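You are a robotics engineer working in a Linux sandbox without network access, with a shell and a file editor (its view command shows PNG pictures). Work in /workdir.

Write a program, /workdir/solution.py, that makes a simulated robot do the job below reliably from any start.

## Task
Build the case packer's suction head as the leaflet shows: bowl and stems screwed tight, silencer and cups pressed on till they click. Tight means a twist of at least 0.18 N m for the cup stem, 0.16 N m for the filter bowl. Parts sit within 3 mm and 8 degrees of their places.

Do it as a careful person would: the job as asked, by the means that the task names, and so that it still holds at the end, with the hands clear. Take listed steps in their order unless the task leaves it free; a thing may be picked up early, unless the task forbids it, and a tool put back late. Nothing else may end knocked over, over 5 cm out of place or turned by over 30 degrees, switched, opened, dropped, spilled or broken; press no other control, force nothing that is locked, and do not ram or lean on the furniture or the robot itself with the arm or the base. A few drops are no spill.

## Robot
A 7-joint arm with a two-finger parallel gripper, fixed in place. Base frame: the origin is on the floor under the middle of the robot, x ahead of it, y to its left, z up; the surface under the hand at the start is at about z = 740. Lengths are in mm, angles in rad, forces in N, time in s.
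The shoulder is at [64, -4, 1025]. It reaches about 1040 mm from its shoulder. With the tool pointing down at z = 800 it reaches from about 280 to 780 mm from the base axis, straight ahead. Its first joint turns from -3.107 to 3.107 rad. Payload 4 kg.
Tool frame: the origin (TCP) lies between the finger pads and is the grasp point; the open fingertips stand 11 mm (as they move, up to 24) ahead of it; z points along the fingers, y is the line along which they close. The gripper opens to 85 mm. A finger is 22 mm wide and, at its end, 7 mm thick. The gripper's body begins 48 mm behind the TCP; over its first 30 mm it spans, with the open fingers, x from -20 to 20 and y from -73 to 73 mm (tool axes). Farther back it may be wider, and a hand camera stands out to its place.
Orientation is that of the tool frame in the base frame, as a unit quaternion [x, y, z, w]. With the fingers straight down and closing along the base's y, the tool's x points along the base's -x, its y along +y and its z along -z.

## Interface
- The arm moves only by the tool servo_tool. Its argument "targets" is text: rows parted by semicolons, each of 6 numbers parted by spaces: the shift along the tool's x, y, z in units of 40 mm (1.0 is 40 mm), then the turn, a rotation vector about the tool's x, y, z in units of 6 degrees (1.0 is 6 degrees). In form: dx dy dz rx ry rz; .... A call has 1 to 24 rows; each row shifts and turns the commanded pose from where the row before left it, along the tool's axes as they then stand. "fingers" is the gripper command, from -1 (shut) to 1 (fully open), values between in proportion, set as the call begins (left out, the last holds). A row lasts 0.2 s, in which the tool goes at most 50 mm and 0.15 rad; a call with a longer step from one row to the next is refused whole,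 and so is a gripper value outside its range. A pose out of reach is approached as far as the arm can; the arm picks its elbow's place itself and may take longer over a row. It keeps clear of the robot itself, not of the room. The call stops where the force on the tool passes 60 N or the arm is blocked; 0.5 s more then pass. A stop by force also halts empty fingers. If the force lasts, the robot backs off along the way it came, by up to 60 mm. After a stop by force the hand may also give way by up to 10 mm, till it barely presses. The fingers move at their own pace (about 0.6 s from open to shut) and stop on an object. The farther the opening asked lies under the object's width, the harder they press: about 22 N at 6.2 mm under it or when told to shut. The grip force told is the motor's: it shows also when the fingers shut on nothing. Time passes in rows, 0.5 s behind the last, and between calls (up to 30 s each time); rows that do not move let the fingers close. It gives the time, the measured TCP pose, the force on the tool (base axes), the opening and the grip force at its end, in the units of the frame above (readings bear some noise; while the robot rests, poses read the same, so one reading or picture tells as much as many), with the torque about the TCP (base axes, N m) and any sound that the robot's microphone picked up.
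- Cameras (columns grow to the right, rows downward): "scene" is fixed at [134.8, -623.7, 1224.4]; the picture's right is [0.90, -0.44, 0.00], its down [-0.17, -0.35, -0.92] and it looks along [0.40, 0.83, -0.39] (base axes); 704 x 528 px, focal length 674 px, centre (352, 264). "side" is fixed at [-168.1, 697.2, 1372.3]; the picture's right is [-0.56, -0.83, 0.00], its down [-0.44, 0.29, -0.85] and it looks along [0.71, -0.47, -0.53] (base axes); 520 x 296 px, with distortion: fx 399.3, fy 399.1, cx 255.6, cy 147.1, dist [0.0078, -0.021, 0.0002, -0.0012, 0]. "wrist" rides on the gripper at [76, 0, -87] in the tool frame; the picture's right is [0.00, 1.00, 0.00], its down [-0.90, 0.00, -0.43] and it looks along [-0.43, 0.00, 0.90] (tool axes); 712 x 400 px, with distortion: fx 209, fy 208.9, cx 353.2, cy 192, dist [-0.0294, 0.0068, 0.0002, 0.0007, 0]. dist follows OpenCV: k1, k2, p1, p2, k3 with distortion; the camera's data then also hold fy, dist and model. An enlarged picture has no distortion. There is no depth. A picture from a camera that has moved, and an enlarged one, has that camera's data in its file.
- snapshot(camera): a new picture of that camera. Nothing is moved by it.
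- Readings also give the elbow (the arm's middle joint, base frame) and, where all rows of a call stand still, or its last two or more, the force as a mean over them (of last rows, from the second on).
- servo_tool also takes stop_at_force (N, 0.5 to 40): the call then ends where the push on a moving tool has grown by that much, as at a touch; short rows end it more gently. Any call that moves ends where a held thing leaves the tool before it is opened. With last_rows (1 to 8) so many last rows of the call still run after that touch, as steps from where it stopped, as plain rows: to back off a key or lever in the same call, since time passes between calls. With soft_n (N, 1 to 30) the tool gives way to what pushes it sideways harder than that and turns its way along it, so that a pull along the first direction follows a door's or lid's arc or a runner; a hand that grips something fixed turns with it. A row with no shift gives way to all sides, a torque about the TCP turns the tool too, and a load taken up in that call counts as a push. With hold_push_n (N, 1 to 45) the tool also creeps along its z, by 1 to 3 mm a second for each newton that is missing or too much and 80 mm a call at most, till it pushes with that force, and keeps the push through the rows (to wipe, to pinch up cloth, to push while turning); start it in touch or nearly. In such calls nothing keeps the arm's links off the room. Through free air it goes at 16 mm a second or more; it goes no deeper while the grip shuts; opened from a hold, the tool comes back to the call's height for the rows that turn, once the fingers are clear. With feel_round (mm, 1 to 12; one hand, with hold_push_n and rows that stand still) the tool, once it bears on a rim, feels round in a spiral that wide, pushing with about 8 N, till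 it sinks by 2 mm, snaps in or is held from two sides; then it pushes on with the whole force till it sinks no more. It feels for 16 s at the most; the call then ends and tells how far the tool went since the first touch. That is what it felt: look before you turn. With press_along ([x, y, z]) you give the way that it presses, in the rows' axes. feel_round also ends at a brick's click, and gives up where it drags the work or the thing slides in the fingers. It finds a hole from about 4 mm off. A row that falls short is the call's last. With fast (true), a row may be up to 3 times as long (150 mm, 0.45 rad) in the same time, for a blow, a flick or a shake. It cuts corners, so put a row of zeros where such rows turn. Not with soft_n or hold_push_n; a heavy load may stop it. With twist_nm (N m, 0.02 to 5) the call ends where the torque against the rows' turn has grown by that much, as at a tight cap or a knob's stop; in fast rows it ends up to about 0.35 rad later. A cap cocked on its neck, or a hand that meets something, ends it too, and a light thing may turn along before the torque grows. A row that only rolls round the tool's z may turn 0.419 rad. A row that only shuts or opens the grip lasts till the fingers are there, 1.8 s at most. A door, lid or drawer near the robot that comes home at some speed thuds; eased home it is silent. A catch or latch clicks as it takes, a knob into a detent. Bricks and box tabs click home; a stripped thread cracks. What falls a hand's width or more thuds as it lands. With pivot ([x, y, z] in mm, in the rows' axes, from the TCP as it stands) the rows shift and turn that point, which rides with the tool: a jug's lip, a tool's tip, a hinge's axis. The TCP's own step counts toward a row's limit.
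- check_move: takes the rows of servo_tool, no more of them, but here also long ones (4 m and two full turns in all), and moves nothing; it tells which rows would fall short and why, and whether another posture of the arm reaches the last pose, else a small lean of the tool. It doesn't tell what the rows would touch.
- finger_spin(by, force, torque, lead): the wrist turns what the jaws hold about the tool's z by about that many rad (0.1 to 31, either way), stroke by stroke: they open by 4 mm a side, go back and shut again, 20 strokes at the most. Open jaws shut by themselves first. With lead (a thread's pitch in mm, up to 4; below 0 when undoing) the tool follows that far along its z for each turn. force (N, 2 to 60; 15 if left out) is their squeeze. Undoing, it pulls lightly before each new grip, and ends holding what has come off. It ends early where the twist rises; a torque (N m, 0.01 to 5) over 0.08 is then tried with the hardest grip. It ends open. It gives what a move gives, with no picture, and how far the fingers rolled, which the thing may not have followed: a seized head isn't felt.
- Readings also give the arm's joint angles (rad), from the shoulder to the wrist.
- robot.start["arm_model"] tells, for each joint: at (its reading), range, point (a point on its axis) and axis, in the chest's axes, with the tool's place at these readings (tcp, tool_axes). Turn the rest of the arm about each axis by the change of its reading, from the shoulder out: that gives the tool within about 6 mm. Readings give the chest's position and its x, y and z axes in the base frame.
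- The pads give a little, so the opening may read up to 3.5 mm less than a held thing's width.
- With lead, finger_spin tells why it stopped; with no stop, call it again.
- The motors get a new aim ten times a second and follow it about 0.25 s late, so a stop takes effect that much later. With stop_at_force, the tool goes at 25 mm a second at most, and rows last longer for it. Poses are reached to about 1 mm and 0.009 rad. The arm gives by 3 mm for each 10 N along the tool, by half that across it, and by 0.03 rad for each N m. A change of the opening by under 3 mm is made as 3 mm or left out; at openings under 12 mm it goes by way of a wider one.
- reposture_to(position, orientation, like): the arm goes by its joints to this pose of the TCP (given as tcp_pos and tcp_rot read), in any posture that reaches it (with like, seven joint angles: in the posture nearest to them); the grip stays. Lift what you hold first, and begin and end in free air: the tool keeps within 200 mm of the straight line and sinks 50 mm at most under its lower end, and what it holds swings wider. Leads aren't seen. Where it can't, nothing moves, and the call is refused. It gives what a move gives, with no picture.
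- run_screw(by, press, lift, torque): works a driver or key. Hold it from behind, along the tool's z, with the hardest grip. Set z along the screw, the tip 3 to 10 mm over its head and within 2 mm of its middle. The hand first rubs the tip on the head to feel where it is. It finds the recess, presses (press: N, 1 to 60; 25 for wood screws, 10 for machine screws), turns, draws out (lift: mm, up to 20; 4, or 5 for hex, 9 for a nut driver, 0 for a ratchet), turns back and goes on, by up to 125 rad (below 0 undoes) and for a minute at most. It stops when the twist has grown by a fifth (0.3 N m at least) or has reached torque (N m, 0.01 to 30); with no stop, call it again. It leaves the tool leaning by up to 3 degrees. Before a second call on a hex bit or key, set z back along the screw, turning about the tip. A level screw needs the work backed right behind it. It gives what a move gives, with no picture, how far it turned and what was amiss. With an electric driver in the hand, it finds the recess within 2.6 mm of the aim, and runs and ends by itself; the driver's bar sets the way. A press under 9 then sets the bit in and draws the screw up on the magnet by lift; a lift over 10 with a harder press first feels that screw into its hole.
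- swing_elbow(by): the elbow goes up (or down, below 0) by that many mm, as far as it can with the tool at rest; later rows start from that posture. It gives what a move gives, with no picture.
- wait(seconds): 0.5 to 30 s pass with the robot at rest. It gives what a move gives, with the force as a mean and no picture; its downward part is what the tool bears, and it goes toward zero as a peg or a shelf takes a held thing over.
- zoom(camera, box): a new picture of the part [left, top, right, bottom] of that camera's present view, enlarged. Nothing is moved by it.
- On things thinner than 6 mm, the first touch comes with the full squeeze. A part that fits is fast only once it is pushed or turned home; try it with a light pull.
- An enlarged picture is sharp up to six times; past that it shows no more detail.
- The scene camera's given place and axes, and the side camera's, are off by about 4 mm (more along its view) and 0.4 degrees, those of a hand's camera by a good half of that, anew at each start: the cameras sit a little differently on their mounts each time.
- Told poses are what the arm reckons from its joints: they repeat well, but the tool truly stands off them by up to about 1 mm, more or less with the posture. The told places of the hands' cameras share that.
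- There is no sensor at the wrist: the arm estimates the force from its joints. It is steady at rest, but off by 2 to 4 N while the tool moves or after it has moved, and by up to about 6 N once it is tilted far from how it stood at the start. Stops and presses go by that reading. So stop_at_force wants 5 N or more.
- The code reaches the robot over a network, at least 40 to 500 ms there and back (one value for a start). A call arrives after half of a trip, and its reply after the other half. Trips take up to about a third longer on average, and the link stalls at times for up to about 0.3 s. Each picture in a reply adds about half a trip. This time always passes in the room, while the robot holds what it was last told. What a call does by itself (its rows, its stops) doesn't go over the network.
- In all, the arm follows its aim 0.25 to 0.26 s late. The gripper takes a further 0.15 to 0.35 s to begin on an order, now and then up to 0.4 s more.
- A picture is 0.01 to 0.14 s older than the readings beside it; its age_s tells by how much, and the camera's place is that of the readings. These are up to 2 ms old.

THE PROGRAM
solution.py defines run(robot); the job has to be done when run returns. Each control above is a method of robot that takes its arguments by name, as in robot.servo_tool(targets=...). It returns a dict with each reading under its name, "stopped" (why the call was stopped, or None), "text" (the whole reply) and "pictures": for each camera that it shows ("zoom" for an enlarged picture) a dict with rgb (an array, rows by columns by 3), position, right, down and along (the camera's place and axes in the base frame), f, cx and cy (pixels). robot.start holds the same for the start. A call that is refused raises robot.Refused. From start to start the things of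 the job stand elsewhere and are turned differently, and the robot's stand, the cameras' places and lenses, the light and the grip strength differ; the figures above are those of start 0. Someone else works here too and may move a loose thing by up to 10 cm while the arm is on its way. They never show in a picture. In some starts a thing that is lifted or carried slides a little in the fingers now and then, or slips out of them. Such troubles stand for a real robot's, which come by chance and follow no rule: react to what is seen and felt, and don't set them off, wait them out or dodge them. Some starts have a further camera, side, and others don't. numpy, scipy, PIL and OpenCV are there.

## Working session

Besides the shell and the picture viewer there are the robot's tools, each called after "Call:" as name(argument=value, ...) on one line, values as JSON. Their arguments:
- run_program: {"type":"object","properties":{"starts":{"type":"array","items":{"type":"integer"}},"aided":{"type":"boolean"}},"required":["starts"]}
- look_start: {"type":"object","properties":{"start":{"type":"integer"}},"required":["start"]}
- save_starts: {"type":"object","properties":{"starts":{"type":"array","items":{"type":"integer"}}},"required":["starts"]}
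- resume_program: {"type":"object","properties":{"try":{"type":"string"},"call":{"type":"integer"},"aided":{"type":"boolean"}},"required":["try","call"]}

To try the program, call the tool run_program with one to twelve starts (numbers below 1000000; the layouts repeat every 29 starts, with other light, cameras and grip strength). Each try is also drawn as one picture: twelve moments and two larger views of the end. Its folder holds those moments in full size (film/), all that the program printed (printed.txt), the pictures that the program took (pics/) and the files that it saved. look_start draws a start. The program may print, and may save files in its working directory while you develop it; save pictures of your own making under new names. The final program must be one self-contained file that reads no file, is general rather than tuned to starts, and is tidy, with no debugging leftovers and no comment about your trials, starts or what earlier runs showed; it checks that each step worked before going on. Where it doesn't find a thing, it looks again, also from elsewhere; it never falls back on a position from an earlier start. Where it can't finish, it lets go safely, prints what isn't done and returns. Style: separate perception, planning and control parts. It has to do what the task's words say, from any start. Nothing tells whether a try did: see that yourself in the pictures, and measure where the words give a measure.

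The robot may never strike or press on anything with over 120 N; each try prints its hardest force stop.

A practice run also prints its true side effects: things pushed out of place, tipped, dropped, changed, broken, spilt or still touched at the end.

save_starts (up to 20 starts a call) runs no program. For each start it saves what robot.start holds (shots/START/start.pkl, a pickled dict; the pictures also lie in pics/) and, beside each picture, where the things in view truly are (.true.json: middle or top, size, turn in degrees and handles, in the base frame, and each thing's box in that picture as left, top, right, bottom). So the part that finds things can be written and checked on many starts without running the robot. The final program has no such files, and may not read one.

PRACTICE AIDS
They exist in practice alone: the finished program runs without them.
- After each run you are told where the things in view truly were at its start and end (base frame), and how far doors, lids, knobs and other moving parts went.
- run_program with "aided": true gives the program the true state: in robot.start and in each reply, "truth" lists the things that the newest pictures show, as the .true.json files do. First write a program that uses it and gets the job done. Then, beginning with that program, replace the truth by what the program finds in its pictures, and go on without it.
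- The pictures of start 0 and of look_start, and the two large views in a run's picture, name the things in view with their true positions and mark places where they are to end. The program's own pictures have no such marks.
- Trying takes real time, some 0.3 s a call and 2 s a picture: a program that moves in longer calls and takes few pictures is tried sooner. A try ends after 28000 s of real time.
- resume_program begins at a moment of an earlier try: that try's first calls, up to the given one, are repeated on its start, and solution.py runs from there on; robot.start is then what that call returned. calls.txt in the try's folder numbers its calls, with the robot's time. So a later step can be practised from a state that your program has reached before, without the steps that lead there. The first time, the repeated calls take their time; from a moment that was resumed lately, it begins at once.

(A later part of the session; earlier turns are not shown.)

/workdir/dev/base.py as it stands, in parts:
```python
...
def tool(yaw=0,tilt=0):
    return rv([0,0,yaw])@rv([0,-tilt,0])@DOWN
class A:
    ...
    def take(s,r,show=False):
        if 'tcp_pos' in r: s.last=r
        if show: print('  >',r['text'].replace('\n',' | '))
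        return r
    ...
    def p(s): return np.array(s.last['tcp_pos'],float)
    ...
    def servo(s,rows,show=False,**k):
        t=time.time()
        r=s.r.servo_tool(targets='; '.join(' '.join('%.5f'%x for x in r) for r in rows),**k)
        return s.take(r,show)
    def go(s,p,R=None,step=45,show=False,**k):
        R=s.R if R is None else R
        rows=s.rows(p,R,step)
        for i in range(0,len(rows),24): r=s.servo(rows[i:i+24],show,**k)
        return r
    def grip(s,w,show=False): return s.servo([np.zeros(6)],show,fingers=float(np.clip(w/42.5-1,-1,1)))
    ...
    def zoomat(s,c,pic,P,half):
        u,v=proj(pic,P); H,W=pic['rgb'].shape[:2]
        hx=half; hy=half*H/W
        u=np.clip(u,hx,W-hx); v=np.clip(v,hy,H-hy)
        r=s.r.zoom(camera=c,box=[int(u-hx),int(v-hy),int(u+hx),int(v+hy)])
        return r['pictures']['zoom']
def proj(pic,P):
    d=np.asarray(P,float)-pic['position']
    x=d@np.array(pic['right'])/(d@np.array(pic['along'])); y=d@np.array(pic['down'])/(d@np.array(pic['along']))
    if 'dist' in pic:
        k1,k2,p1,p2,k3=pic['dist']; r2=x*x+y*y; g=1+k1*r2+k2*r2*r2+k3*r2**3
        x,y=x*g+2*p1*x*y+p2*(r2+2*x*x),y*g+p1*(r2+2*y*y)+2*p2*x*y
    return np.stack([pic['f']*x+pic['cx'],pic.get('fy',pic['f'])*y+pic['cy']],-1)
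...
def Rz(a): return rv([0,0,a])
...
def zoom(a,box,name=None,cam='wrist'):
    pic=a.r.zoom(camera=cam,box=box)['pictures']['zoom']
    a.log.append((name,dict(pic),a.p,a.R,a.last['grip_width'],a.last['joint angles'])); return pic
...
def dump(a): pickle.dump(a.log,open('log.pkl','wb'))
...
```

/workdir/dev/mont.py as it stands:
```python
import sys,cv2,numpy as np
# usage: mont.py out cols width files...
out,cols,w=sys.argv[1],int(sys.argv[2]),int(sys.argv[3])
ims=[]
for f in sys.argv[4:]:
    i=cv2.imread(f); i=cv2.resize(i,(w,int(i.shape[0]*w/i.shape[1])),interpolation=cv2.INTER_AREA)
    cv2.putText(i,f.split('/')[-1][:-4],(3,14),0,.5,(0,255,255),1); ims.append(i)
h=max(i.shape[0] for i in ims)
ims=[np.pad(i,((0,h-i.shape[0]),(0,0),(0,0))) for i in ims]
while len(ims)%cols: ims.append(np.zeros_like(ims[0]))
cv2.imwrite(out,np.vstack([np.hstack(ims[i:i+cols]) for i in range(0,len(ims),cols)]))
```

View /tmp/a.png

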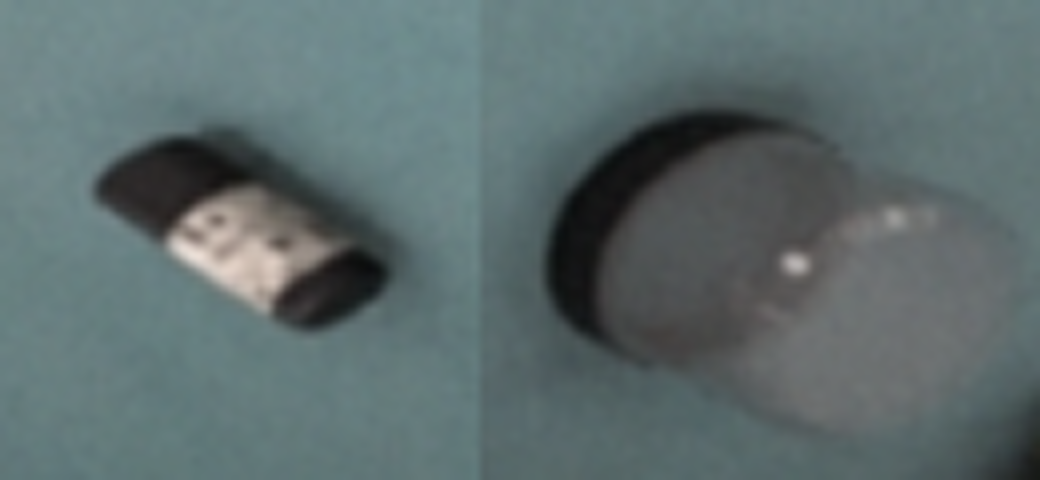

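```bash
cd /workdir; cat >> dev/base.py <<'E'
def brief(r):
    t=r['text'].split('\n')
    return ' | '.join(l[:110] for l in t if not l.startswith(('elbow','chest','joint','tcp_rot')))
def down(a,dist,f=6,step=1.5,tag=''):
    n=int(np.ceil(dist/step)); d=a.R.T@[0,0,-dist/n/40]
    r=a.servo([np.r_[d,0,0,0]]*n,stop_at_force=f); print(tag,'down',brief(r)); return r
def go2(a,p,R):
    a.go(p,R)
    if np.linalg.norm(a.p-p)>.35: a.go(p,R)
def inhand(a,name): return zoom(a,[265,150,441,249],name)
E
cat > dev/e3.py <<'E'
PL=np.array([594.0,201.3,786]); RP=Rz(np.radians(90.15))
def at(x,y,z): return PL+RP@[x,y,z]
def pick(a,xy,z,w,R,name):
    a.go([a.p[0],a.p[1],900]); a.go([xy[0],xy[1],900],R); a.grip(w+20); a.go([xy[0],xy[1],z+50],R); zoom(a,[275,130,431,218],name+'_hover')
    go2(a,[xy[0],xy[1],z],R); print(name,'grip',brief(a.grip(0))); a.go([xy[0],xy[1],900],R); inhand(a,name+'_held')
def run(robot):
    a=A(robot); M=tool(-np.pi)
    a.go([450,100,950],tool(-1.6)); 
    sc=robot.start['pictures']['scene']
    for yaw in (-1.98,-1.98-np.pi/2):
        a.go([450,100,900],tool(yaw)); u,v=proj(sc,[450,100,1000]); zoom(a,[int(u-140),int(v-95),int(u+140),int(v+115)],'hand','scene')
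    a.grip(0); a.go(at(-70,0,40),M); down(a,22,tag='plate')
    pick(a,[416,195],776+8,24,M,'element')
    go2(a,at(28,0,44+20+35),M); inhand(a,'element_over'); go2(a,at(28,0,44+24),M); down(a,28,tag='element'); a.grip(36)
    a.go(at(28,0,110),M); inhand(a,'element_done')
    a.go([590,468,900],M); a.grip(75); a.go([590,468,830],M); zoom(a,[265,130,441,229],'bowl_hover')
    a.go([590,468,830],tool(-np.pi/2)); go2(a,[590,468,785],tool(-np.pi/2)); print(brief(a.grip(0))); a.grip(70); a.go([590,468,830]); a.go([590,468,830],M); a.go([590,468,830],M)
    pick(a,[590,468],775,48,M,'bowl')
    go2(a,at(28,0,35+36+25),M); inhand(a,'bowl_over'); go2(a,at(28,0,35+14),M); down(a,18,tag='bowl'); inhand(a,'bowl_on')
    for k in range(3):
        t=time.time(); r=a.take(robot.finger_spin(by=12,force=15,torque=0.22,lead=2)); print('spin',time.time()-t,r['text'].replace('\n',' | '))
        inhand(a,'bowl_spun')
        if 'twist' in r['text']: break
    a.grip(70); a.go([a.p[0],a.p[1],900])
    pick(a,[485,349],765.5,24,M,'ring')
    S=at(88,43,0)
    go2(a,S+[0,0,25.5+18+35],M); inhand(a,'ring_over'); go2(a,S+[0,0,25.5+22],M); down(a,25,tag='ring'); a.grip(36)
    a.go(S+[0,0,90],M); inhand(a,'ring_done')
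    ax=np.array([np.cos(np.radians(55)),np.sin(np.radians(55)),0]); R=tool(np.radians(-125),np.radians(35))
    g=np.array([385,266,752.4])-10*ax; p=g-17*R[:,2]
    a.go([a.p[0],a.p[1],900]); a.go([p[0],p[1],900],R); a.grip(46); a.go(p-50*R[:,2],R); zoom(a,[275,130,431,218],'stem_hover'); go2(a,p,R); print('stem grip',brief(a.grip(0)))
    a.go([p[0],p[1],860],R); inhand(a,'stem_held')
    R=tool(-np.pi+.7,np.radians(-55)); p=np.array([400,330,755])-17*R[:,2]
    a.go(p+[0,0,90],R); inhand(a,'stem_turned'); go2(a,p+[0,0,8],R); down(a,12,tag='stand'); u,v=proj(sc,a.p); zoom(a,[int(u-90),int(v-100),int(u+90),int(v+35)],'stand','scene')
    a.grip(46); a.go(a.p-50*R[:,2],R); inhand(a,'stem_stood'); 
    dump(a)
E
cat dev/base.py dev/e3.py > solution.py
```

```text
(no output)
```

Call:
run_program(starts=[0])

```text
start 0: the program ran to its end; ended at 211 s after 99 calls; force stops 0; side effects: none; picture: runs/005_start0/film.png
truly, at the start (base frame, mm): spacer ring middle [504.0, 530.0, 744.0], turned 94.0 degrees; dust strainer middle [684.0, -193.0, 749.0], turned 37.0 degrees; spacer ring middle [644.0, 424.0, 744.0], turned -30.0 degrees; dust strainer middle [495.0, 246.0, 749.0], turned 87.0 degrees; spacer ring middle [485.0, 349.0, 744.0], turned 152.0 degrees; dust strainer middle [611.0, -22.0, 749.0], turned 66.0 degrees; spacer ring middle [512.0, 106.0, 744.0], turned 154.0 degrees; filter element middle [416.0, 195.0, 758.0], turned 39.0 degrees; cup stem middle [704.0, 335.0, 752.0], turned 56.0 degrees; suction cup middle [375.0, -112.0, 759.0], turned 160.0 degrees; cup stem middle [644.0, 561.0, 752.0], turned 69.0 degrees; suction cup middle [680.0, -5.0, 759.0], turned 104.0 degrees; cup stem middle [385.0, 266.0, 752.0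], turned 145.0 degrees; suction cup middle [454.0, 76.0, 759.0], turned 177.0 degrees; cup stem middle [407.0, 518.0, 752.0], turned 166.0 degrees; suction cup middle [739.0, -75.0, 759.0], turned -21.0 degrees
truly, at the end (base frame, mm): spacer ring middle [504.0, 530.0, 744.0], turned 94.0 degrees; dust strainer middle [684.0, -193.0, 749.0], turned 37.0 degrees; spacer ring middle [644.0, 424.0, 744.0], turned -30.0 degrees; dust strainer middle [495.0, 246.0, 749.0], turned 87.0 degrees; spacer ring middle [552.0, 289.0, 792.0], turned 150.0 degrees; dust strainer middle [611.0, -22.0, 749.0], turned 66.0 degrees; spacer ring middle [512.0, 106.0, 744.0], turned 154.0 degrees; filter element middle [594.0, 228.0, 806.0], turned 38.0 degrees; cup stem middle [704.0, 335.0, 752.0], turned 56.0 degrees; suction cup middle [375.0, -112.0, 759.0], turned 160.0 degrees; cup stem middle [644.0, 561.0, 752.0], turned 69.0 degrees; suction cup middle [680.0, -5.0, 759.0], turned 104.0 degrees; cup stem middle [388.0, 342.0, 752.0], turned 136.0 degrees; suction cup middle [454.0, 76.0, 759.0], turned 177.0 degrees; cup stem middle [407.0, 518.0, 752.0], turned 166.0 degrees; suction cup middle [739.0, -75.0, 759.0], turned -21.0 degrees
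.5, -0.3, 1.6] | mean force: [-0.51, -0.49, 0.63] | wrist_torque: [0.01, -0.05, -0.1] | grip_width: 44.8 | grasp_force: 21.5
bowl grip clock: 61.7 | tcp_pos: [589.9, 467.9, 775.7] | contact_force: [0.2, -0.2, 1.3] | mean force: [-0.04, -0.05, 0.52] | wrist_torque: [-0.04, 0.03, 0.05] | grip_width: 45.2 | grasp_force: 21.6
bowl down clock: 70.2 | tcp_pos: [594.9, 229.1, 830.2] | contact_force: [2.0, -0.3, -0.2] | wrist_torque: [-0.04, -0.05, 0.05] | grip_width: 45.2 | grasp_force: 20.8 | stopped in row 7: the force on the tool changed by as much as was asked; the commanded pose now lies on the ro
spin 64.52656769752502 clock: 120.3 | tcp_pos: [594.7, 228.8, 826.3] | tcp_rot: [-0.275, 0.961, 0.004, -0.002] | contact_force: [-0.2, 0.1, 0.1] | mean force: [-0.19, 0.13, -0.14] | wrist_torque: [0.06, 0.04, -0.1] | grip_width: 67.2 | grasp_force: 0.0 | joint angles: [0.749, 0.93, 0.709, 1.299, -0.621, 1.138, -2.564] | elbow: [313.9, 226.0, 1273.0] | chest position: [0.1, -0.2, 1024.6] | chest axes: [[1.0, 0.0, 0.0], [0.0, 1.0, 0.0], [0.0, 0.0, 1.0]] | fingers rolled: 12.008 | strokes: 5
spin 49.6584575176239 clock: 162.6 | tcp_pos: [594.3, 228.5, 825.2] | tcp_rot: [-0.572, 0.82, 0.0, 0.002] | contact_force: [-0.2, 0.0, -1.6] | mean force: [-0.31, -0.01, -1.5] | wrist_torque: [-0.21, -0.01, 0.03] | grip_width: 67.5 | grasp_force: 0.1 | joint angles: [0.665, 0.885, 0.515, 1.307, -0.454, 1.063, -2.011] | elbow: [322.1, 197.0, 1289.1] | chest position: [0.1, -0.2, 1024.6] | chest axes: [[1.0, 0.0, 0.0], [0.0, 1.0, 0.0], [0.0, 0.0, 1.0]] | fingers rolled: 5.969 | strokes: 4 | stopped: the twist at the wrist rose to the torque asked for
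ring grip clock: 175.8 | tcp_pos: [484.8, 348.7, 765.2] | contact_force: [0.0, -0.9, 0.1] | mean force: [-0.1, -0.84, 0.02] | wrist_torque: [0.28, -0.19, 0.11] | grip_width: 23.5 | grasp_force: 21.6
ring down clock: 185.8 | tcp_pos: [551.2, 289.5, 813.1] | contact_force: [-0.5, -0.2, 0.6] | wrist_torque: [-0.05, -0.13, 0.11] | grip_width: 23.5 | grasp_force: 21.3 | stopped in row 17: the force on the tool changed by as much as was asked; the commanded pose now lies on the r
stem grip clock: 197.2 | tcp_pos: [384.1, 265.7, 766.4] | contact_force: [-0.6, 1.1, -0.4] | mean force: [-0.66, 0.97, -0.32] | wrist_torque: [-0.14, -0.13, 0.28] | grip_width: 26.0 | grasp_force: 21.9
stand down clock: 208.3 | tcp_pos: [390.5, 315.0, 836.1] | contact_force: [0.5, 0.1, -1.7] | wrist_torque: [0.02, -0.11, -0.04] | grip_width: 26.0 | grasp_force: 21.8
```

```bash
cd /workdir; d=$(ls -d runs/* | tail -1); ls $d; cat $d/printed.txt | cut -c1-900 | head -40; tail -1 $d/calls.txt; python3 dev/mont.py /tmp/a.png 4 356 $d/pics/*zoom.png
```

```text
calls.txt
film
film.png
log.pkl
pics
printed.txt
solution.py
plate down clock: 14.2 | tcp_pos: [594.4, 131.1, 812.2] | contact_force: [-0.7, 0.0, 1.0] | wrist_torque: [-0.03, 0.09, 0.1] | grip_width: 0.0 | grasp_force: 17.3 | stopped in row 13: the force on the tool changed by as much as was asked; the commanded pose now lies on the r
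element grip clock: 23.3 | tcp_pos: [415.7, 195.0, 783.8] | contact_force: [-0.1, 1.2, -1.3] | mean force: [-0.13, 1.13, -1.28] | wrist_torque: [-0.27, 0.16, 0.19] | grip_width: 23.2 | grasp_force: 22.2
element down clock: 33.6 | tcp_pos: [594.4, 229.1, 831.8] | contact_force: [1.8, 0.0, 0.8] | wrist_torque: [-0.23, 0.15, 0.1] | grip_width: 23.2 | grasp_force: 21.8 | stopped in row 18: the force on the tool changed by as much as was asked; the commanded pose now lies on the r
clock: 47.4 | tcp_pos: [589.0, 466.8, 781.8] | contact_force: [-0.5, -0.3, 1.6] | mean force: [-0.51, -0.49, 0.63] | wrist_torque: [0.01, -0.05, -0.1] | grip_width: 44.8 | grasp_force: 21.5
bowl grip clock: 61.7 | tcp_pos: [589.9, 467.9, 775.7] | contact_force: [0.2, -0.2, 1.3] | mean force: [-0.04, -0.05, 0.52] | wrist_torque: [-0.04, 0.03, 0.05] | grip_width: 45.2 | grasp_force: 21.6
bowl down clock: 70.2 | tcp_pos: [594.9, 229.1, 830.2] | contact_force: [2.0, -0.3, -0.2] | wrist_torque: [-0.04, -0.05, 0.05] | grip_width: 45.2 | grasp_force: 20.8 | stopped in row 7: the force on the tool changed by as much as was asked; the commanded pose now lies on the ro
spin 64.52656769752502 clock: 120.3 | tcp_pos: [594.7, 228.8, 826.3] | tcp_rot: [-0.275, 0.961, 0.004, -0.002] | contact_force: [-0.2, 0.1, 0.1] | mean force: [-0.19, 0.13, -0.14] | wrist_torque: [0.06, 0.04, -0.1] | grip_width: 67.2 | grasp_force: 0.0 | joint angles: [0.749, 0.93, 0.709, 1.299, -0.621, 1.138, -2.564] | elbow: [313.9, 226.0, 1273.0] | chest position: [0.1, -0.2, 1024.6] | chest axes: [[1.0, 0.0, 0.0], [0.0, 1.0, 0.0], [0.0, 0.0, 1.0]] | fingers rolled: 12.008 | strokes: 5
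spin 49.6584575176239 clock: 162.6 | tcp_pos: [594.3, 228.5, 825.2] | tcp_rot: [-0.572, 0.82, 0.0, 0.002] | contact_force: [-0.2, 0.0, -1.6] | mean force: [-0.31, -0.01, -1.5] | wrist_torque: [-0.21, -0.01, 0.03] | grip_width: 67.5 | grasp_force: 0.1 | joint angles: [0.665, 0.885, 0.515, 1.307, -0.454, 1.063, -2.011] | elbow: [322.1, 197.0, 1289.1] | chest position: [0.1, -0.2, 1024.6] | chest axes: [[1.0, 0.0, 0.0], [0.0, 1.0, 0.0], [0.0, 0.0, 1.0]] | fingers rolled: 5.969 | strokes: 4 | stopped: the twist at the wrist rose to the torque asked for
ring grip clock: 175.8 | tcp_pos: [484.8, 348.7, 765.2] | contact_force: [0.0, -0.9, 0.1] | mean force: [-0.1, -0.84, 0.02] | wrist_torque: [0.28, -0.19, 0.11] | grip_width: 23.5 | grasp_force: 21.6
ring down clock: 185.8 | tcp_pos: [551.2, 289.5, 813.1] | contact_force: [-0.5, -0.2, 0.6] | wrist_torque: [-0.05, -0.13, 0.11] | grip_width: 23.5 | grasp_force: 21.3 | stopped in row 17: the force on the tool changed by as much as was asked; the commanded pose now lies on the r
stem grip clock: 197.2 | tcp_pos: [384.1, 265.7, 766.4] | contact_force: [-0.6, 1.1, -0.4] | mean force: [-0.66, 0.97, -0.32] | wrist_torque: [-0.14, -0.13, 0.28] | grip_width: 26.0 | grasp_force: 21.9
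stand down clock: 208.3 | tcp_pos: [390.5, 315.0, 836.1] | contact_force: [0.5, 0.1, -1.7] | wrist_torque: [0.02, -0.11, -0.04] | grip_width: 26.0 | grasp_force: 21.8
99 210.8 s zoom
```

View /tmp/a.png

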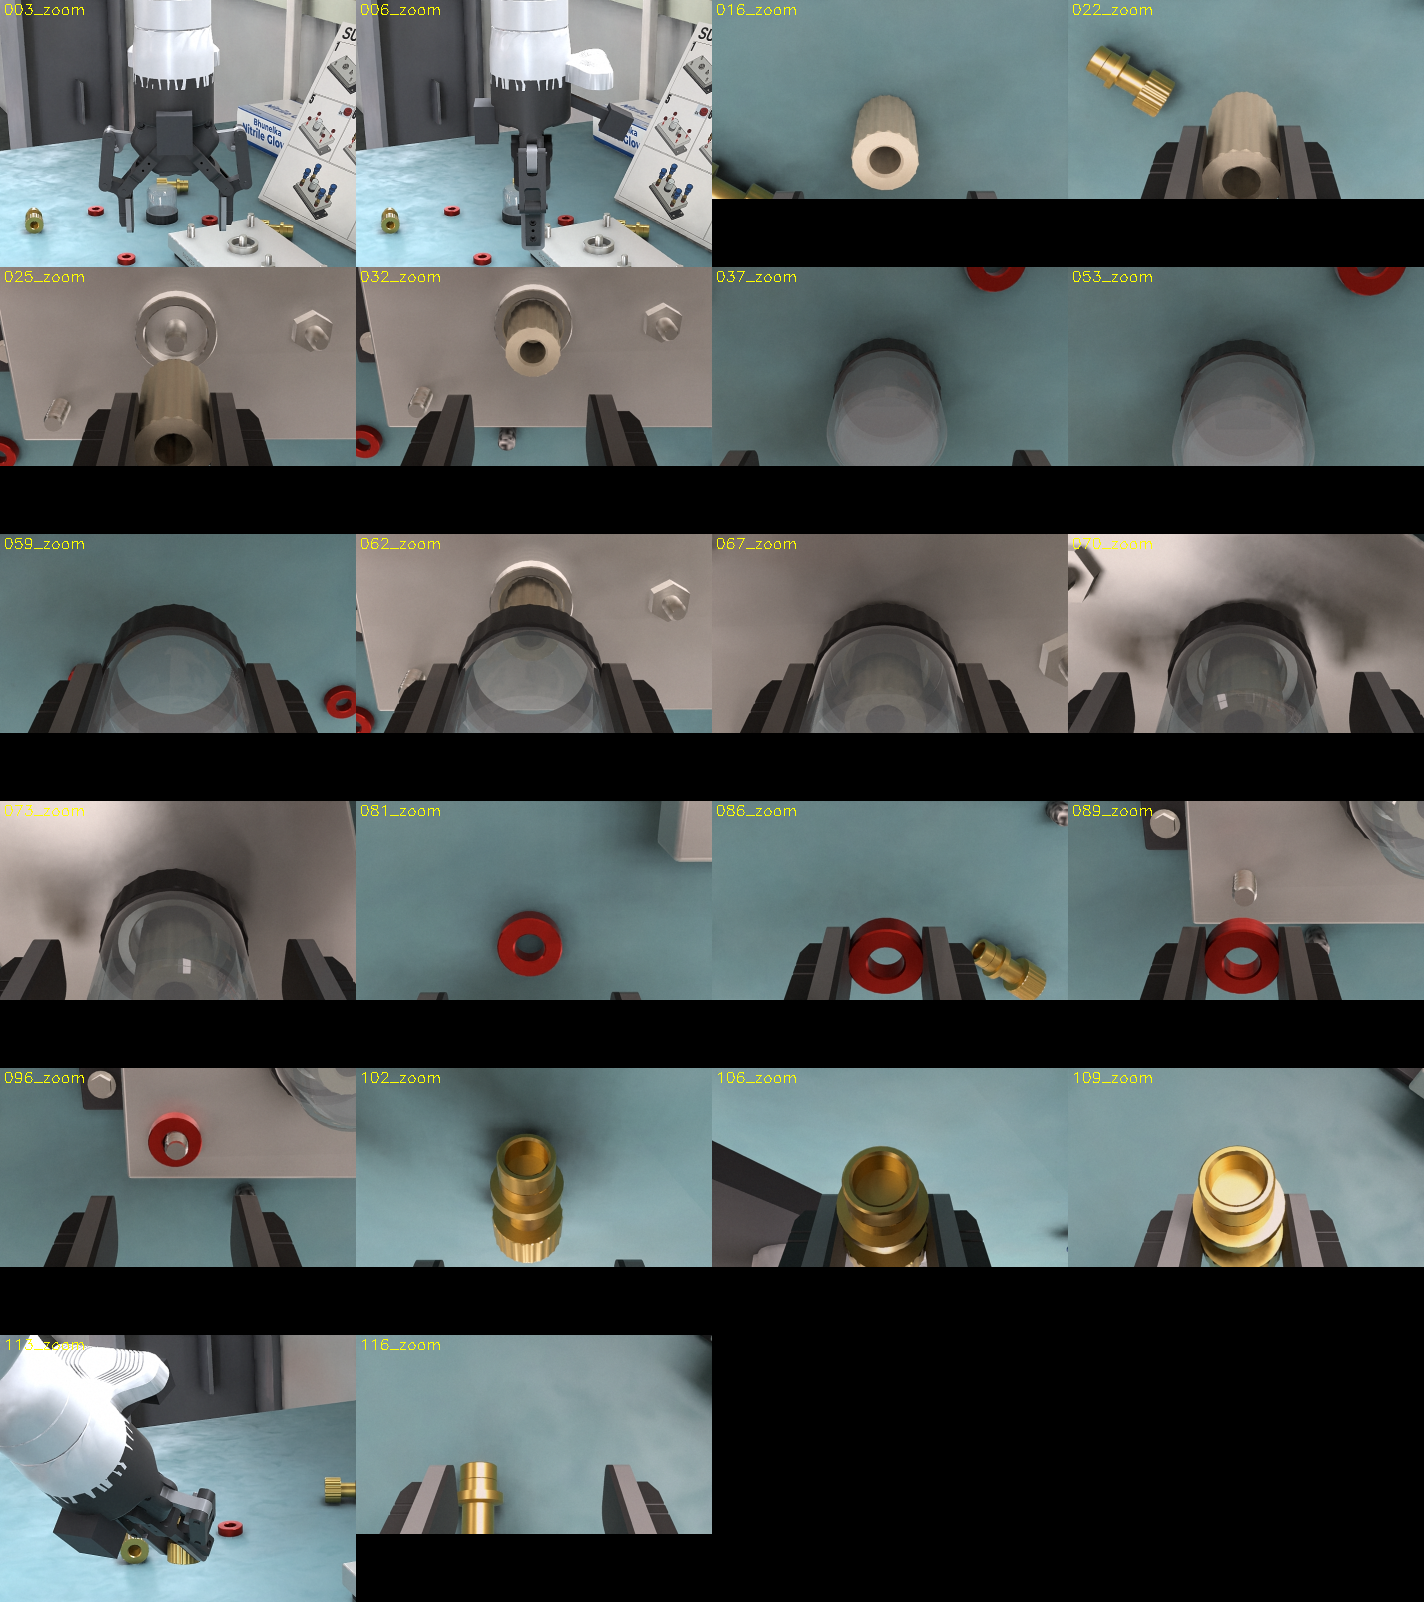

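```bash
cd /workdir
cat > dev/e4.py <<'E'
PL=np.array([594.0,201.3,788]); RP=Rz(np.radians(90.15))
def at(x,y,z): return PL+RP@[x,y,z]
def inhand(a,name): return zoom(a,[265,165,441,264],name)
def pick(a,xy,z,w,R,name):
    a.go([a.p[0],a.p[1],900]); a.go([xy[0],xy[1],900],R,fingers=(w+20)/42.5-1); a.go([xy[0],xy[1],z+50],R); zoom(a,[275,130,431,218],name+'_hover')
    go2(a,[xy[0],xy[1],z],R); print(name,'grip',brief(a.grip(0))); a.go([xy[0],xy[1],900],R); inhand(a,name+'_held')
def stand(a,g,deg,h,xy,name,w):
    R=tool(np.radians(deg-180),np.radians(38)); p=g-17*R[:,2]
    a.go([a.p[0],a.p[1],900]); a.go([p[0],p[1],900],R,fingers=(w+20)/42.5-1); a.go(p-50*R[:,2],R); zoom(a,[275,130,431,218],name+'_hover'); go2(a,p,R); print(name,'grip',brief(a.grip(0)))
    a.go([p[0],p[1],860],R); inhand(a,name+'_held')
    R=tool(-np.pi+np.arctan2(xy[1],xy[0]-60),np.radians(-52)); p=np.array([xy[0],xy[1],740+h])-17*R[:,2]
    a.go(p+[0,0,90],R); go2(a,p+[0,0,8],R); print(a.p-p,a.last['joint angles']); down(a,12,tag='stand')
    a.grip(w+20); a.go(a.p-50*R[:,2],R); inhand(a,name+'_stood')
def run(robot):
    a=A(robot); M=tool(-np.pi)
    a.go([450,300,950],tool(-1.6)); 
    pick(a,[485,349],765.5,24,M,'ring')
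    S=at(88,43,0)
    go2(a,S+[0,0,25.5+22],M); down(a,25,tag='ring'); a.grip(36)
    ax=np.array([np.cos(np.radians(55)),np.sin(np.radians(55)),0])
    stand(a,np.array([385,266,752.4])-10*ax,55,15,[450,410],'stem',26)
    pick(a,[450,410],769,26,M,'stem')
    go2(a,S+[0,0,29+18+35],M); inhand(a,'stem_over'); go2(a,S+[0,0,29+21],M); down(a,14,tag='stem'); inhand(a,'stem_on')
    p=a.p; roll=lambda s,n,dz=0:[[0,0,dz/40,0,0,s*3.9]]*n
    try: print(robot.check_move(targets='0 0 0.002 0 0 3.9')['text']); a.servo(roll(1,1,.09)); dz=.09
    except robot.Refused as e: print(e); dz=0
    for k in range(8):
        r=a.servo(roll(1,5 if k==0 else 12,dz),twist_nm=.12); print('turn',brief(r),r['joint angles'][6])
        a.grip(36); 
        if r['stopped']: break
        n=int((2.6-a.last['joint angles'][6])/.408); a.servo(roll(-1,n)); inhand(a,'stem_turn%d'%k); a.grip(0)
    t=time.time(); r=a.take(robot.finger_spin(by=6,force=20,torque=0.25,lead=1.5)); print('spin',time.time()-t,brief(r))
    a.go([a.p[0],a.p[1],890]); inhand(a,'stem_done'); a.go(a.p,tool(-np.pi+1.5*np.sign(a.last['joint angles'][6]))); a.go(a.p,M)
    pick(a,[495,246],772,12,M,'strainer')
    go2(a,S+[0,0,32+58+35],M); inhand(a,'strainer_over'); go2(a,S+[0,0,32+58+4],M); down(a,18,tag='strainer'); a.grip(26); a.go(S+[0,0,130],M); inhand(a,'strainer_done')
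    pick(a,[454,76],779,40,M,'cup')
    go2(a,S+[0,0,39+58+35],M); inhand(a,'cup_over'); go2(a,S+[0,0,39+58+6],M); down(a,22,tag='cup'); inhand(a,'cup_on')
    for k in range(6): print('push',brief(a.servo([[0,0,1.5/40,0,0,0],[0]*6,[0]*6])))
    a.grip(60); a.go(S+[0,0,150],M); inhand(a,'cup_done')
    sc=robot.start['pictures']['scene']; a.zoomat('scene',sc,S+[0,0,45],75)
    ax=np.array([np.cos(np.radians(45)),np.sin(np.radians(45)),0])
    a.go([a.p[0],a.p[1],960]); a.go([560,-150,960],M)
    stand(a,np.array([598,-169.5,750])+2*ax,45,20,[560,-280],'silencer',20)
    pick(a,[560,-280],779,20,M,'silencer')
    N=at(-36,0,0); a.go([560,-100,940],M); a.go(N+[0,0,152],M)
    go2(a,N+[0,0,39+20+35],M); inhand(a,'sil_over'); go2(a,N+[0,0,39+23],M); down(a,20,tag='sil'); inhand(a,'sil_on')
    for k in range(6): print('push',brief(a.servo([[0,0,1.5/40,0,0,0],[0]*6,[0]*6])))
    a.grip(40); a.go(N+[0,0,150],M); inhand(a,'sil_done'); a.zoomat('scene',sc,N+[0,0,25],58)
    dump(a)
E
cat dev/base.py dev/e4.py > solution.py
```

```text
(no output)
```

Call:
run_program(starts=[0])

```text
start 0: the program ran to its end; ended at 206 s after 145 calls; force stops 0; side effects: none; picture: runs/006_start0/film.png
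truly, at the start (base frame, mm): spacer ring middle [504.0, 530.0, 744.0], turned 94.0 degrees; dust strainer middle [684.0, -193.0, 749.0], turned 37.0 degrees; spacer ring middle [644.0, 424.0, 744.0], turned -30.0 degrees; dust strainer middle [495.0, 246.0, 749.0], turned 87.0 degrees; spacer ring middle [485.0, 349.0, 744.0], turned 152.0 degrees; dust strainer middle [611.0, -22.0, 749.0], turned 66.0 degrees; spacer ring middle [512.0, 106.0, 744.0], turned 154.0 degrees; filter element middle [416.0, 195.0, 758.0], turned 39.0 degrees; cup stem middle [704.0, 335.0, 752.0], turned 56.0 degrees; suction cup middle [375.0, -112.0, 759.0], turned 160.0 degrees; cup stem middle [644.0, 561.0, 752.0], turned 69.0 degrees; suction cup middle [680.0, -5.0, 759.0], turned 104.0 degrees; cup stem middle [385.0, 266.0, 752.0], turned 145.0 degrees; suction cup middle [454.0, 76.0, 759.0], turned 177.0 degrees; cup stem middle [407.0, 518.0, 752.0], turned 166.0 degrees; suction cup middle [739.0, -75.0, 759.0], turned -21.0 degrees
truly, at the end (base frame, mm): spacer ring middle [504.0, 530.0, 744.0], turned 94.0 degrees; dust strainer middle [684.0, -193.0, 749.0], turned 37.0 degrees; spacer ring middle [644.0, 424.0, 744.0], turned -30.0 degrees; dust strainer middle [552.0, 289.0, 852.0], turned 88.0 degrees; spacer ring middle [552.0, 288.0, 792.0], turned 151.0 degrees; dust strainer middle [611.0, -22.0, 749.0], turned 66.0 degrees; spacer ring middle [512.0, 106.0, 744.0], turned 154.0 degrees; dust strainer middle [687.0, 149.0, 749.0], turned -135.0 degrees; filter element middle [416.0, 195.0, 758.0], turned 39.0 degrees; cup stem middle [704.0, 335.0, 752.0], turned 56.0 degrees; suction cup middle [375.0, -112.0, 759.0], turned 160.0 degrees; cup stem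 middle [644.0, 561.0, 752.0], turned 69.0 degrees; suction cup middle [680.0, -5.0, 759.0], turned 104.0 degrees; cup stem middle [552.0, 288.0, 825.0], turned 112.0 degrees; suction cup middle [550.0, 293.0, 863.0], turned -176.0 degrees; cup stem middle [407.0, 518.0, 752.0], turned 166.0 degrees
que: [-0.13, -0.12, 0.2] | grip_width: 26.8 | grasp_force: 19.7
push clock: 146.0 | tcp_pos: [551.0, 290.0, 890.1] | contact_force: [-5.0, -1.5, 13.8] | mean force: [-4.84, -1.43, 13.64] | wrist_torque: [-0.14, -0.16, 0.2] | grip_width: 27.2 | grasp_force: 20.5
silencer grip clock: 161.6 | tcp_pos: [607.3, -159.7, 765.9] | contact_force: [-0.9, 1.5, 7.4] | mean force: [-1.05, 1.81, 6.03] | wrist_torque: [0.39, -0.25, 0.17] | grip_width: 18.0 | grasp_force: 21.6
[ 0.28825009 -0.04542005  8.53375492] [-0.663, 0.929, -0.201, 2.279, -0.091, -0.972, 0.188]
stand down clock: 170.8 | tcp_pos: [548.3, -273.3, 772.4] | contact_force: [1.6, 0.5, -0.5] | wrist_torque: [-0.24, 0.15, -0.11] | grip_width: 18.0 | grasp_force: 21.7 | stopped in row 8: the force on the tool changed by as much as was asked; the commanded pose now lies on the ro
silencer grip clock: 183.4 | tcp_pos: [560.0, -280.3, 778.7] | contact_force: [-0.3, 0.7, -0.4] | mean force: [-0.49, 0.72, -0.51] | wrist_torque: [-0.29, -0.06, -0.12] | grip_width: 18.0 | grasp_force: 22.0
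sil down clock: 194.9 | tcp_pos: [593.9, 165.6, 842.3] | contact_force: [-2.3, -1.0, 0.0] | wrist_torque: [-0.07, 0.06, 0.04] | grip_width: 18.0 | grasp_force: 22.0 | stopped in row 9: the force on the tool changed by as much as was asked; the commanded pose now lies on the ro
push clock: 196.4 | tcp_pos: [593.8, 165.6, 842.1] | contact_force: [-1.8, -0.9, 1.2] | mean force: [-1.84, -0.9, 1.24] | wrist_torque: [-0.06, 0.04, 0.04] | grip_width: 18.0 | grasp_force: 22.2
push clock: 197.6 | tcp_pos: [593.8, 165.4, 838.8] | contact_force: [-3.1, 0.5, -0.5] | mean force: [-2.31, 0.32, -0.36] | wrist_torque: [-0.26, 0.07, 0.01] | grip_width: 18.0 | grasp_force: 22.5
push clock: 198.8 | tcp_pos: [593.8, 165.4, 837.7] | contact_force: [-3.0, -1.0, -0.1] | mean force: [-3.13, -0.96, 0.07] | wrist_torque: [-0.06, 0.18, 0.06] | grip_width: 18.0 | grasp_force: 22.1
push clock: 200.1 | tcp_pos: [593.7, 165.2, 836.4] | contact_force: [-3.5, -1.8, -0.2] | mean force: [-3.67, -1.82, 0.1] | wrist_torque: [0.05, 0.1, 0.08] | grip_width: 18.0 | grasp_force: 21.7
push clock: 201.3 | tcp_pos: [593.4, 165.5, 833.9] | contact_force: [-2.6, -0.7, -0.3] | mean force: [-3.14, -0.86, -0.07] | wrist_torque: [-0.14, 0.07, 0.12] | grip_width: 18.0 | grasp_force: 22.0
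push clock: 202.6 | tcp_pos: [593.4, 165.5, 833.6] | contact_force: [-3.2, -0.6, 1.8] | mean force: [-3.19, -0.56, 1.83] | wrist_torque: [-0.16, 0.09, 0.1] | grip_width: 18.0 | grasp_force: 21.7
```

```bash
cd /workdir; d=$(ls -d runs/* | tail -1); cat $d/printed.txt | sed 's/contact_force/F/;s/wrist_torque/T/;s/tcp_pos: //;s/grip_width/w/;s/grasp_force/g/;s/the force on the tool changed.*//' | cut -c1-300 | head -50; tail -1 $d/calls.txt; python3 dev/mont.py /tmp/a.png 5 285 $d/pics/*zoom.png
```

```text
ring grip clock: 11.7 | [485.2, 349.1, 764.5] | F: [-0.6, -0.5, 0.3] | mean force: [-0.32, -0.26, -0.03] | T: [0.15, -0.03, 0.19] | w: 23.5 | g: 21.6
ring down clock: 19.4 | [551.9, 289.2, 812.7] | F: [-0.3, -0.3, 3.5] | T: [0.05, 0.33, 0.11] | w: 23.5 | g: 22.2
stem grip clock: 29.2 | [386.1, 266.0, 765.7] | F: [-1.2, 0.8, -0.4] | mean force: [-0.83, 0.62, -0.42] | T: [0.04, 0.03, 0.29] | w: 26.0 | g: 21.4
[ 0.83283361 -0.69368775  8.23375492] [0.564, 0.969, -0.318, 2.295, -0.129, -1.016, 0.307]
stand down clock: 38.7 | [441.8, 400.1, 765.3] | F: [0.1, -1.3, 0.6] | T: [0.21, 0.03, 0.06] | w: 26.0 | g: 21.9 | stopped in row 8: 
stem grip clock: 51.9 | [450.0, 409.4, 768.7] | F: [-0.1, 0.1, -0.3] | mean force: [-0.3, 0.13, -0.32] | T: [0.07, 0.05, 0.09] | w: 25.2 | g: 22.2
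stem down clock: 61.2 | [551.2, 289.0, 831.0] | F: [0.5, 0.7, 0.4] | T: [-0.15, 0.21, 0.01] | w: 24.8 | g: 21.7 | stopped in row 8: 
every row is in reach
turn clock: 63.9 | [551.0, 289.2, 830.8] | F: [0.9, -0.5, -0.2] | T: [0.11, 0.13, 0.09] | w: 24.8 | g: 22.1 | stopped in row 2: the torque grew by the amount asked; the commanded pose is now the measured one -0.761
spin 25.984951496124268 clock: 97.8 | [551.3, 289.3, 829.8] | F: [0.4, 0.7, 0.0] | mean force: [0.57, 0.76, -0.07] | T: [-0.08, 0.21, 0.01] | w: 38.5 | g: 0.0 | fingers rolled: 6.004 | strokes: 4
strainer grip clock: 111.1 | [494.9, 245.5, 772.5] | F: [0.8, 0.9, -1.8] | mean force: [0.86, 1.0, -1.61] | T: [-0.17, 0.17, 0.11] | w: 12.0 | g: 22.0
strainer down clock: 118.6 | [552.3, 289.1, 874.7] | F: [0.0, 0.1, 1.4] | T: [0.12, -0.08, 0.08] | w: 12.0 | g: 21.4 | stopped in row 9: 
cup grip clock: 130.7 | [454.2, 75.8, 780.0] | F: [-0.4, -0.3, 2.5] | mean force: [-0.35, -0.16, 1.25] | T: [-0.2, 0.19, -0.04] | w: 26.8 | g: 20.2
cup down clock: 138.4 | [550.7, 289.6, 890.4] | F: [-1.8, -0.2, -0.5] | T: [0.01, -0.22, 0.22] | w: 26.8 | g: 19.7 | stopped in row 4: 
push clock: 139.8 | [550.8, 289.6, 890.4] | F: [-1.6, -0.1, 1.7] | mean force: [-1.68, -0.14, 1.28] | T: [-0.02, -0.23, 0.22] | w: 26.8 | g: 20.1
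push clock: 141.1 | [550.8, 289.6, 890.3] | F: [-2.3, -0.5, 4.6] | mean force: [-2.41, -0.46, 4.7] | T: [-0.06, -0.18, 0.2] | w: 26.8 | g: 20.3
push clock: 142.3 | [550.8, 289.7, 890.3] | F: [-2.9, -0.8, 6.2] | mean force: [-2.84, -0.66, 6.27] | T: [-0.06, -0.17, 0.2] | w: 26.8 | g: 20.4
push clock: 143.6 | [550.9, 289.7, 890.3] | F: [-3.7, -1.1, 9.3] | mean force: [-3.67, -1.1, 9.29] | T: [-0.12, -0.14, 0.2] | w: 26.8 | g: 20.1
push clock: 144.8 | [550.9, 289.7, 890.3] | F: [-4.0, -1.3, 11.0] | mean force: [-4.12, -1.24, 10.85] | T: [-0.13, -0.12, 0.2] | w: 26.8 | g: 19.7
push clock: 146.0 | [551.0, 290.0, 890.1] | F: [-5.0, -1.5, 13.8] | mean force: [-4.84, -1.43, 13.64] | T: [-0.14, -0.16, 0.2] | w: 27.2 | g: 20.5
silencer grip clock: 161.6 | [607.3, -159.7, 765.9] | F: [-0.9, 1.5, 7.4] | mean force: [-1.05, 1.81, 6.03] | T: [0.39, -0.25, 0.17] | w: 18.0 | g: 21.6
[ 0.28825009 -0.04542005  8.53375492] [-0.663, 0.929, -0.201, 2.279, -0.091, -0.972, 0.188]
stand down clock: 170.8 | [548.3, -273.3, 772.4] | F: [1.6, 0.5, -0.5] | T: [-0.24, 0.15, -0.11] | w: 18.0 | g: 21.7 | stopped in row 8: 
silencer grip clock: 183.4 | [560.0, -280.3, 778.7] | F: [-0.3, 0.7, -0.4] | mean force: [-0.49, 0.72, -0.51] | T: [-0.29, -0.06, -0.12] | w: 18.0 | g: 22.0
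sil down clock: 194.9 | [593.9, 165.6, 842.3] | F: [-2.3, -1.0, 0.0] | T: [-0.07, 0.06, 0.04] | w: 18.0 | g: 22.0 | stopped in row 9: 
push clock: 196.4 | [593.8, 165.6, 842.1] | F: [-1.8, -0.9, 1.2] | mean force: [-1.84, -0.9, 1.24] | T: [-0.06, 0.04, 0.04] | w: 18.0 | g: 22.2
push clock: 197.6 | [593.8, 165.4, 838.8] | F: [-3.1, 0.5, -0.5] | mean force: [-2.31, 0.32, -0.36] | T: [-0.26, 0.07, 0.01] | w: 18.0 | g: 22.5
push clock: 198.8 | [593.8, 165.4, 837.7] | F: [-3.0, -1.0, -0.1] | mean force: [-3.13, -0.96, 0.07] | T: [-0.06, 0.18, 0.06] | w: 18.0 | g: 22.1
push clock: 200.1 | [593.7, 165.2, 836.4] | F: [-3.5, -1.8, -0.2] | mean force: [-3.67, -1.82, 0.1] | T: [0.05, 0.1, 0.08] | w: 18.0 | g: 21.7
push clock: 201.3 | [593.4, 165.5, 833.9] | F: [-2.6, -0.7, -0.3] | mean force: [-3.14, -0.86, -0.07] | T: [-0.14, 0.07, 0.12] | w: 18.0 | g: 22.0
push clock: 202.6 | [593.4, 165.5, 833.6] | F: [-3.2, -0.6, 1.8] | mean force: [-3.19, -0.56, 1.83] | T: [-0.16, 0.09, 0.1] | w: 18.0 | g: 21.7
145 206.1 s zoom
```

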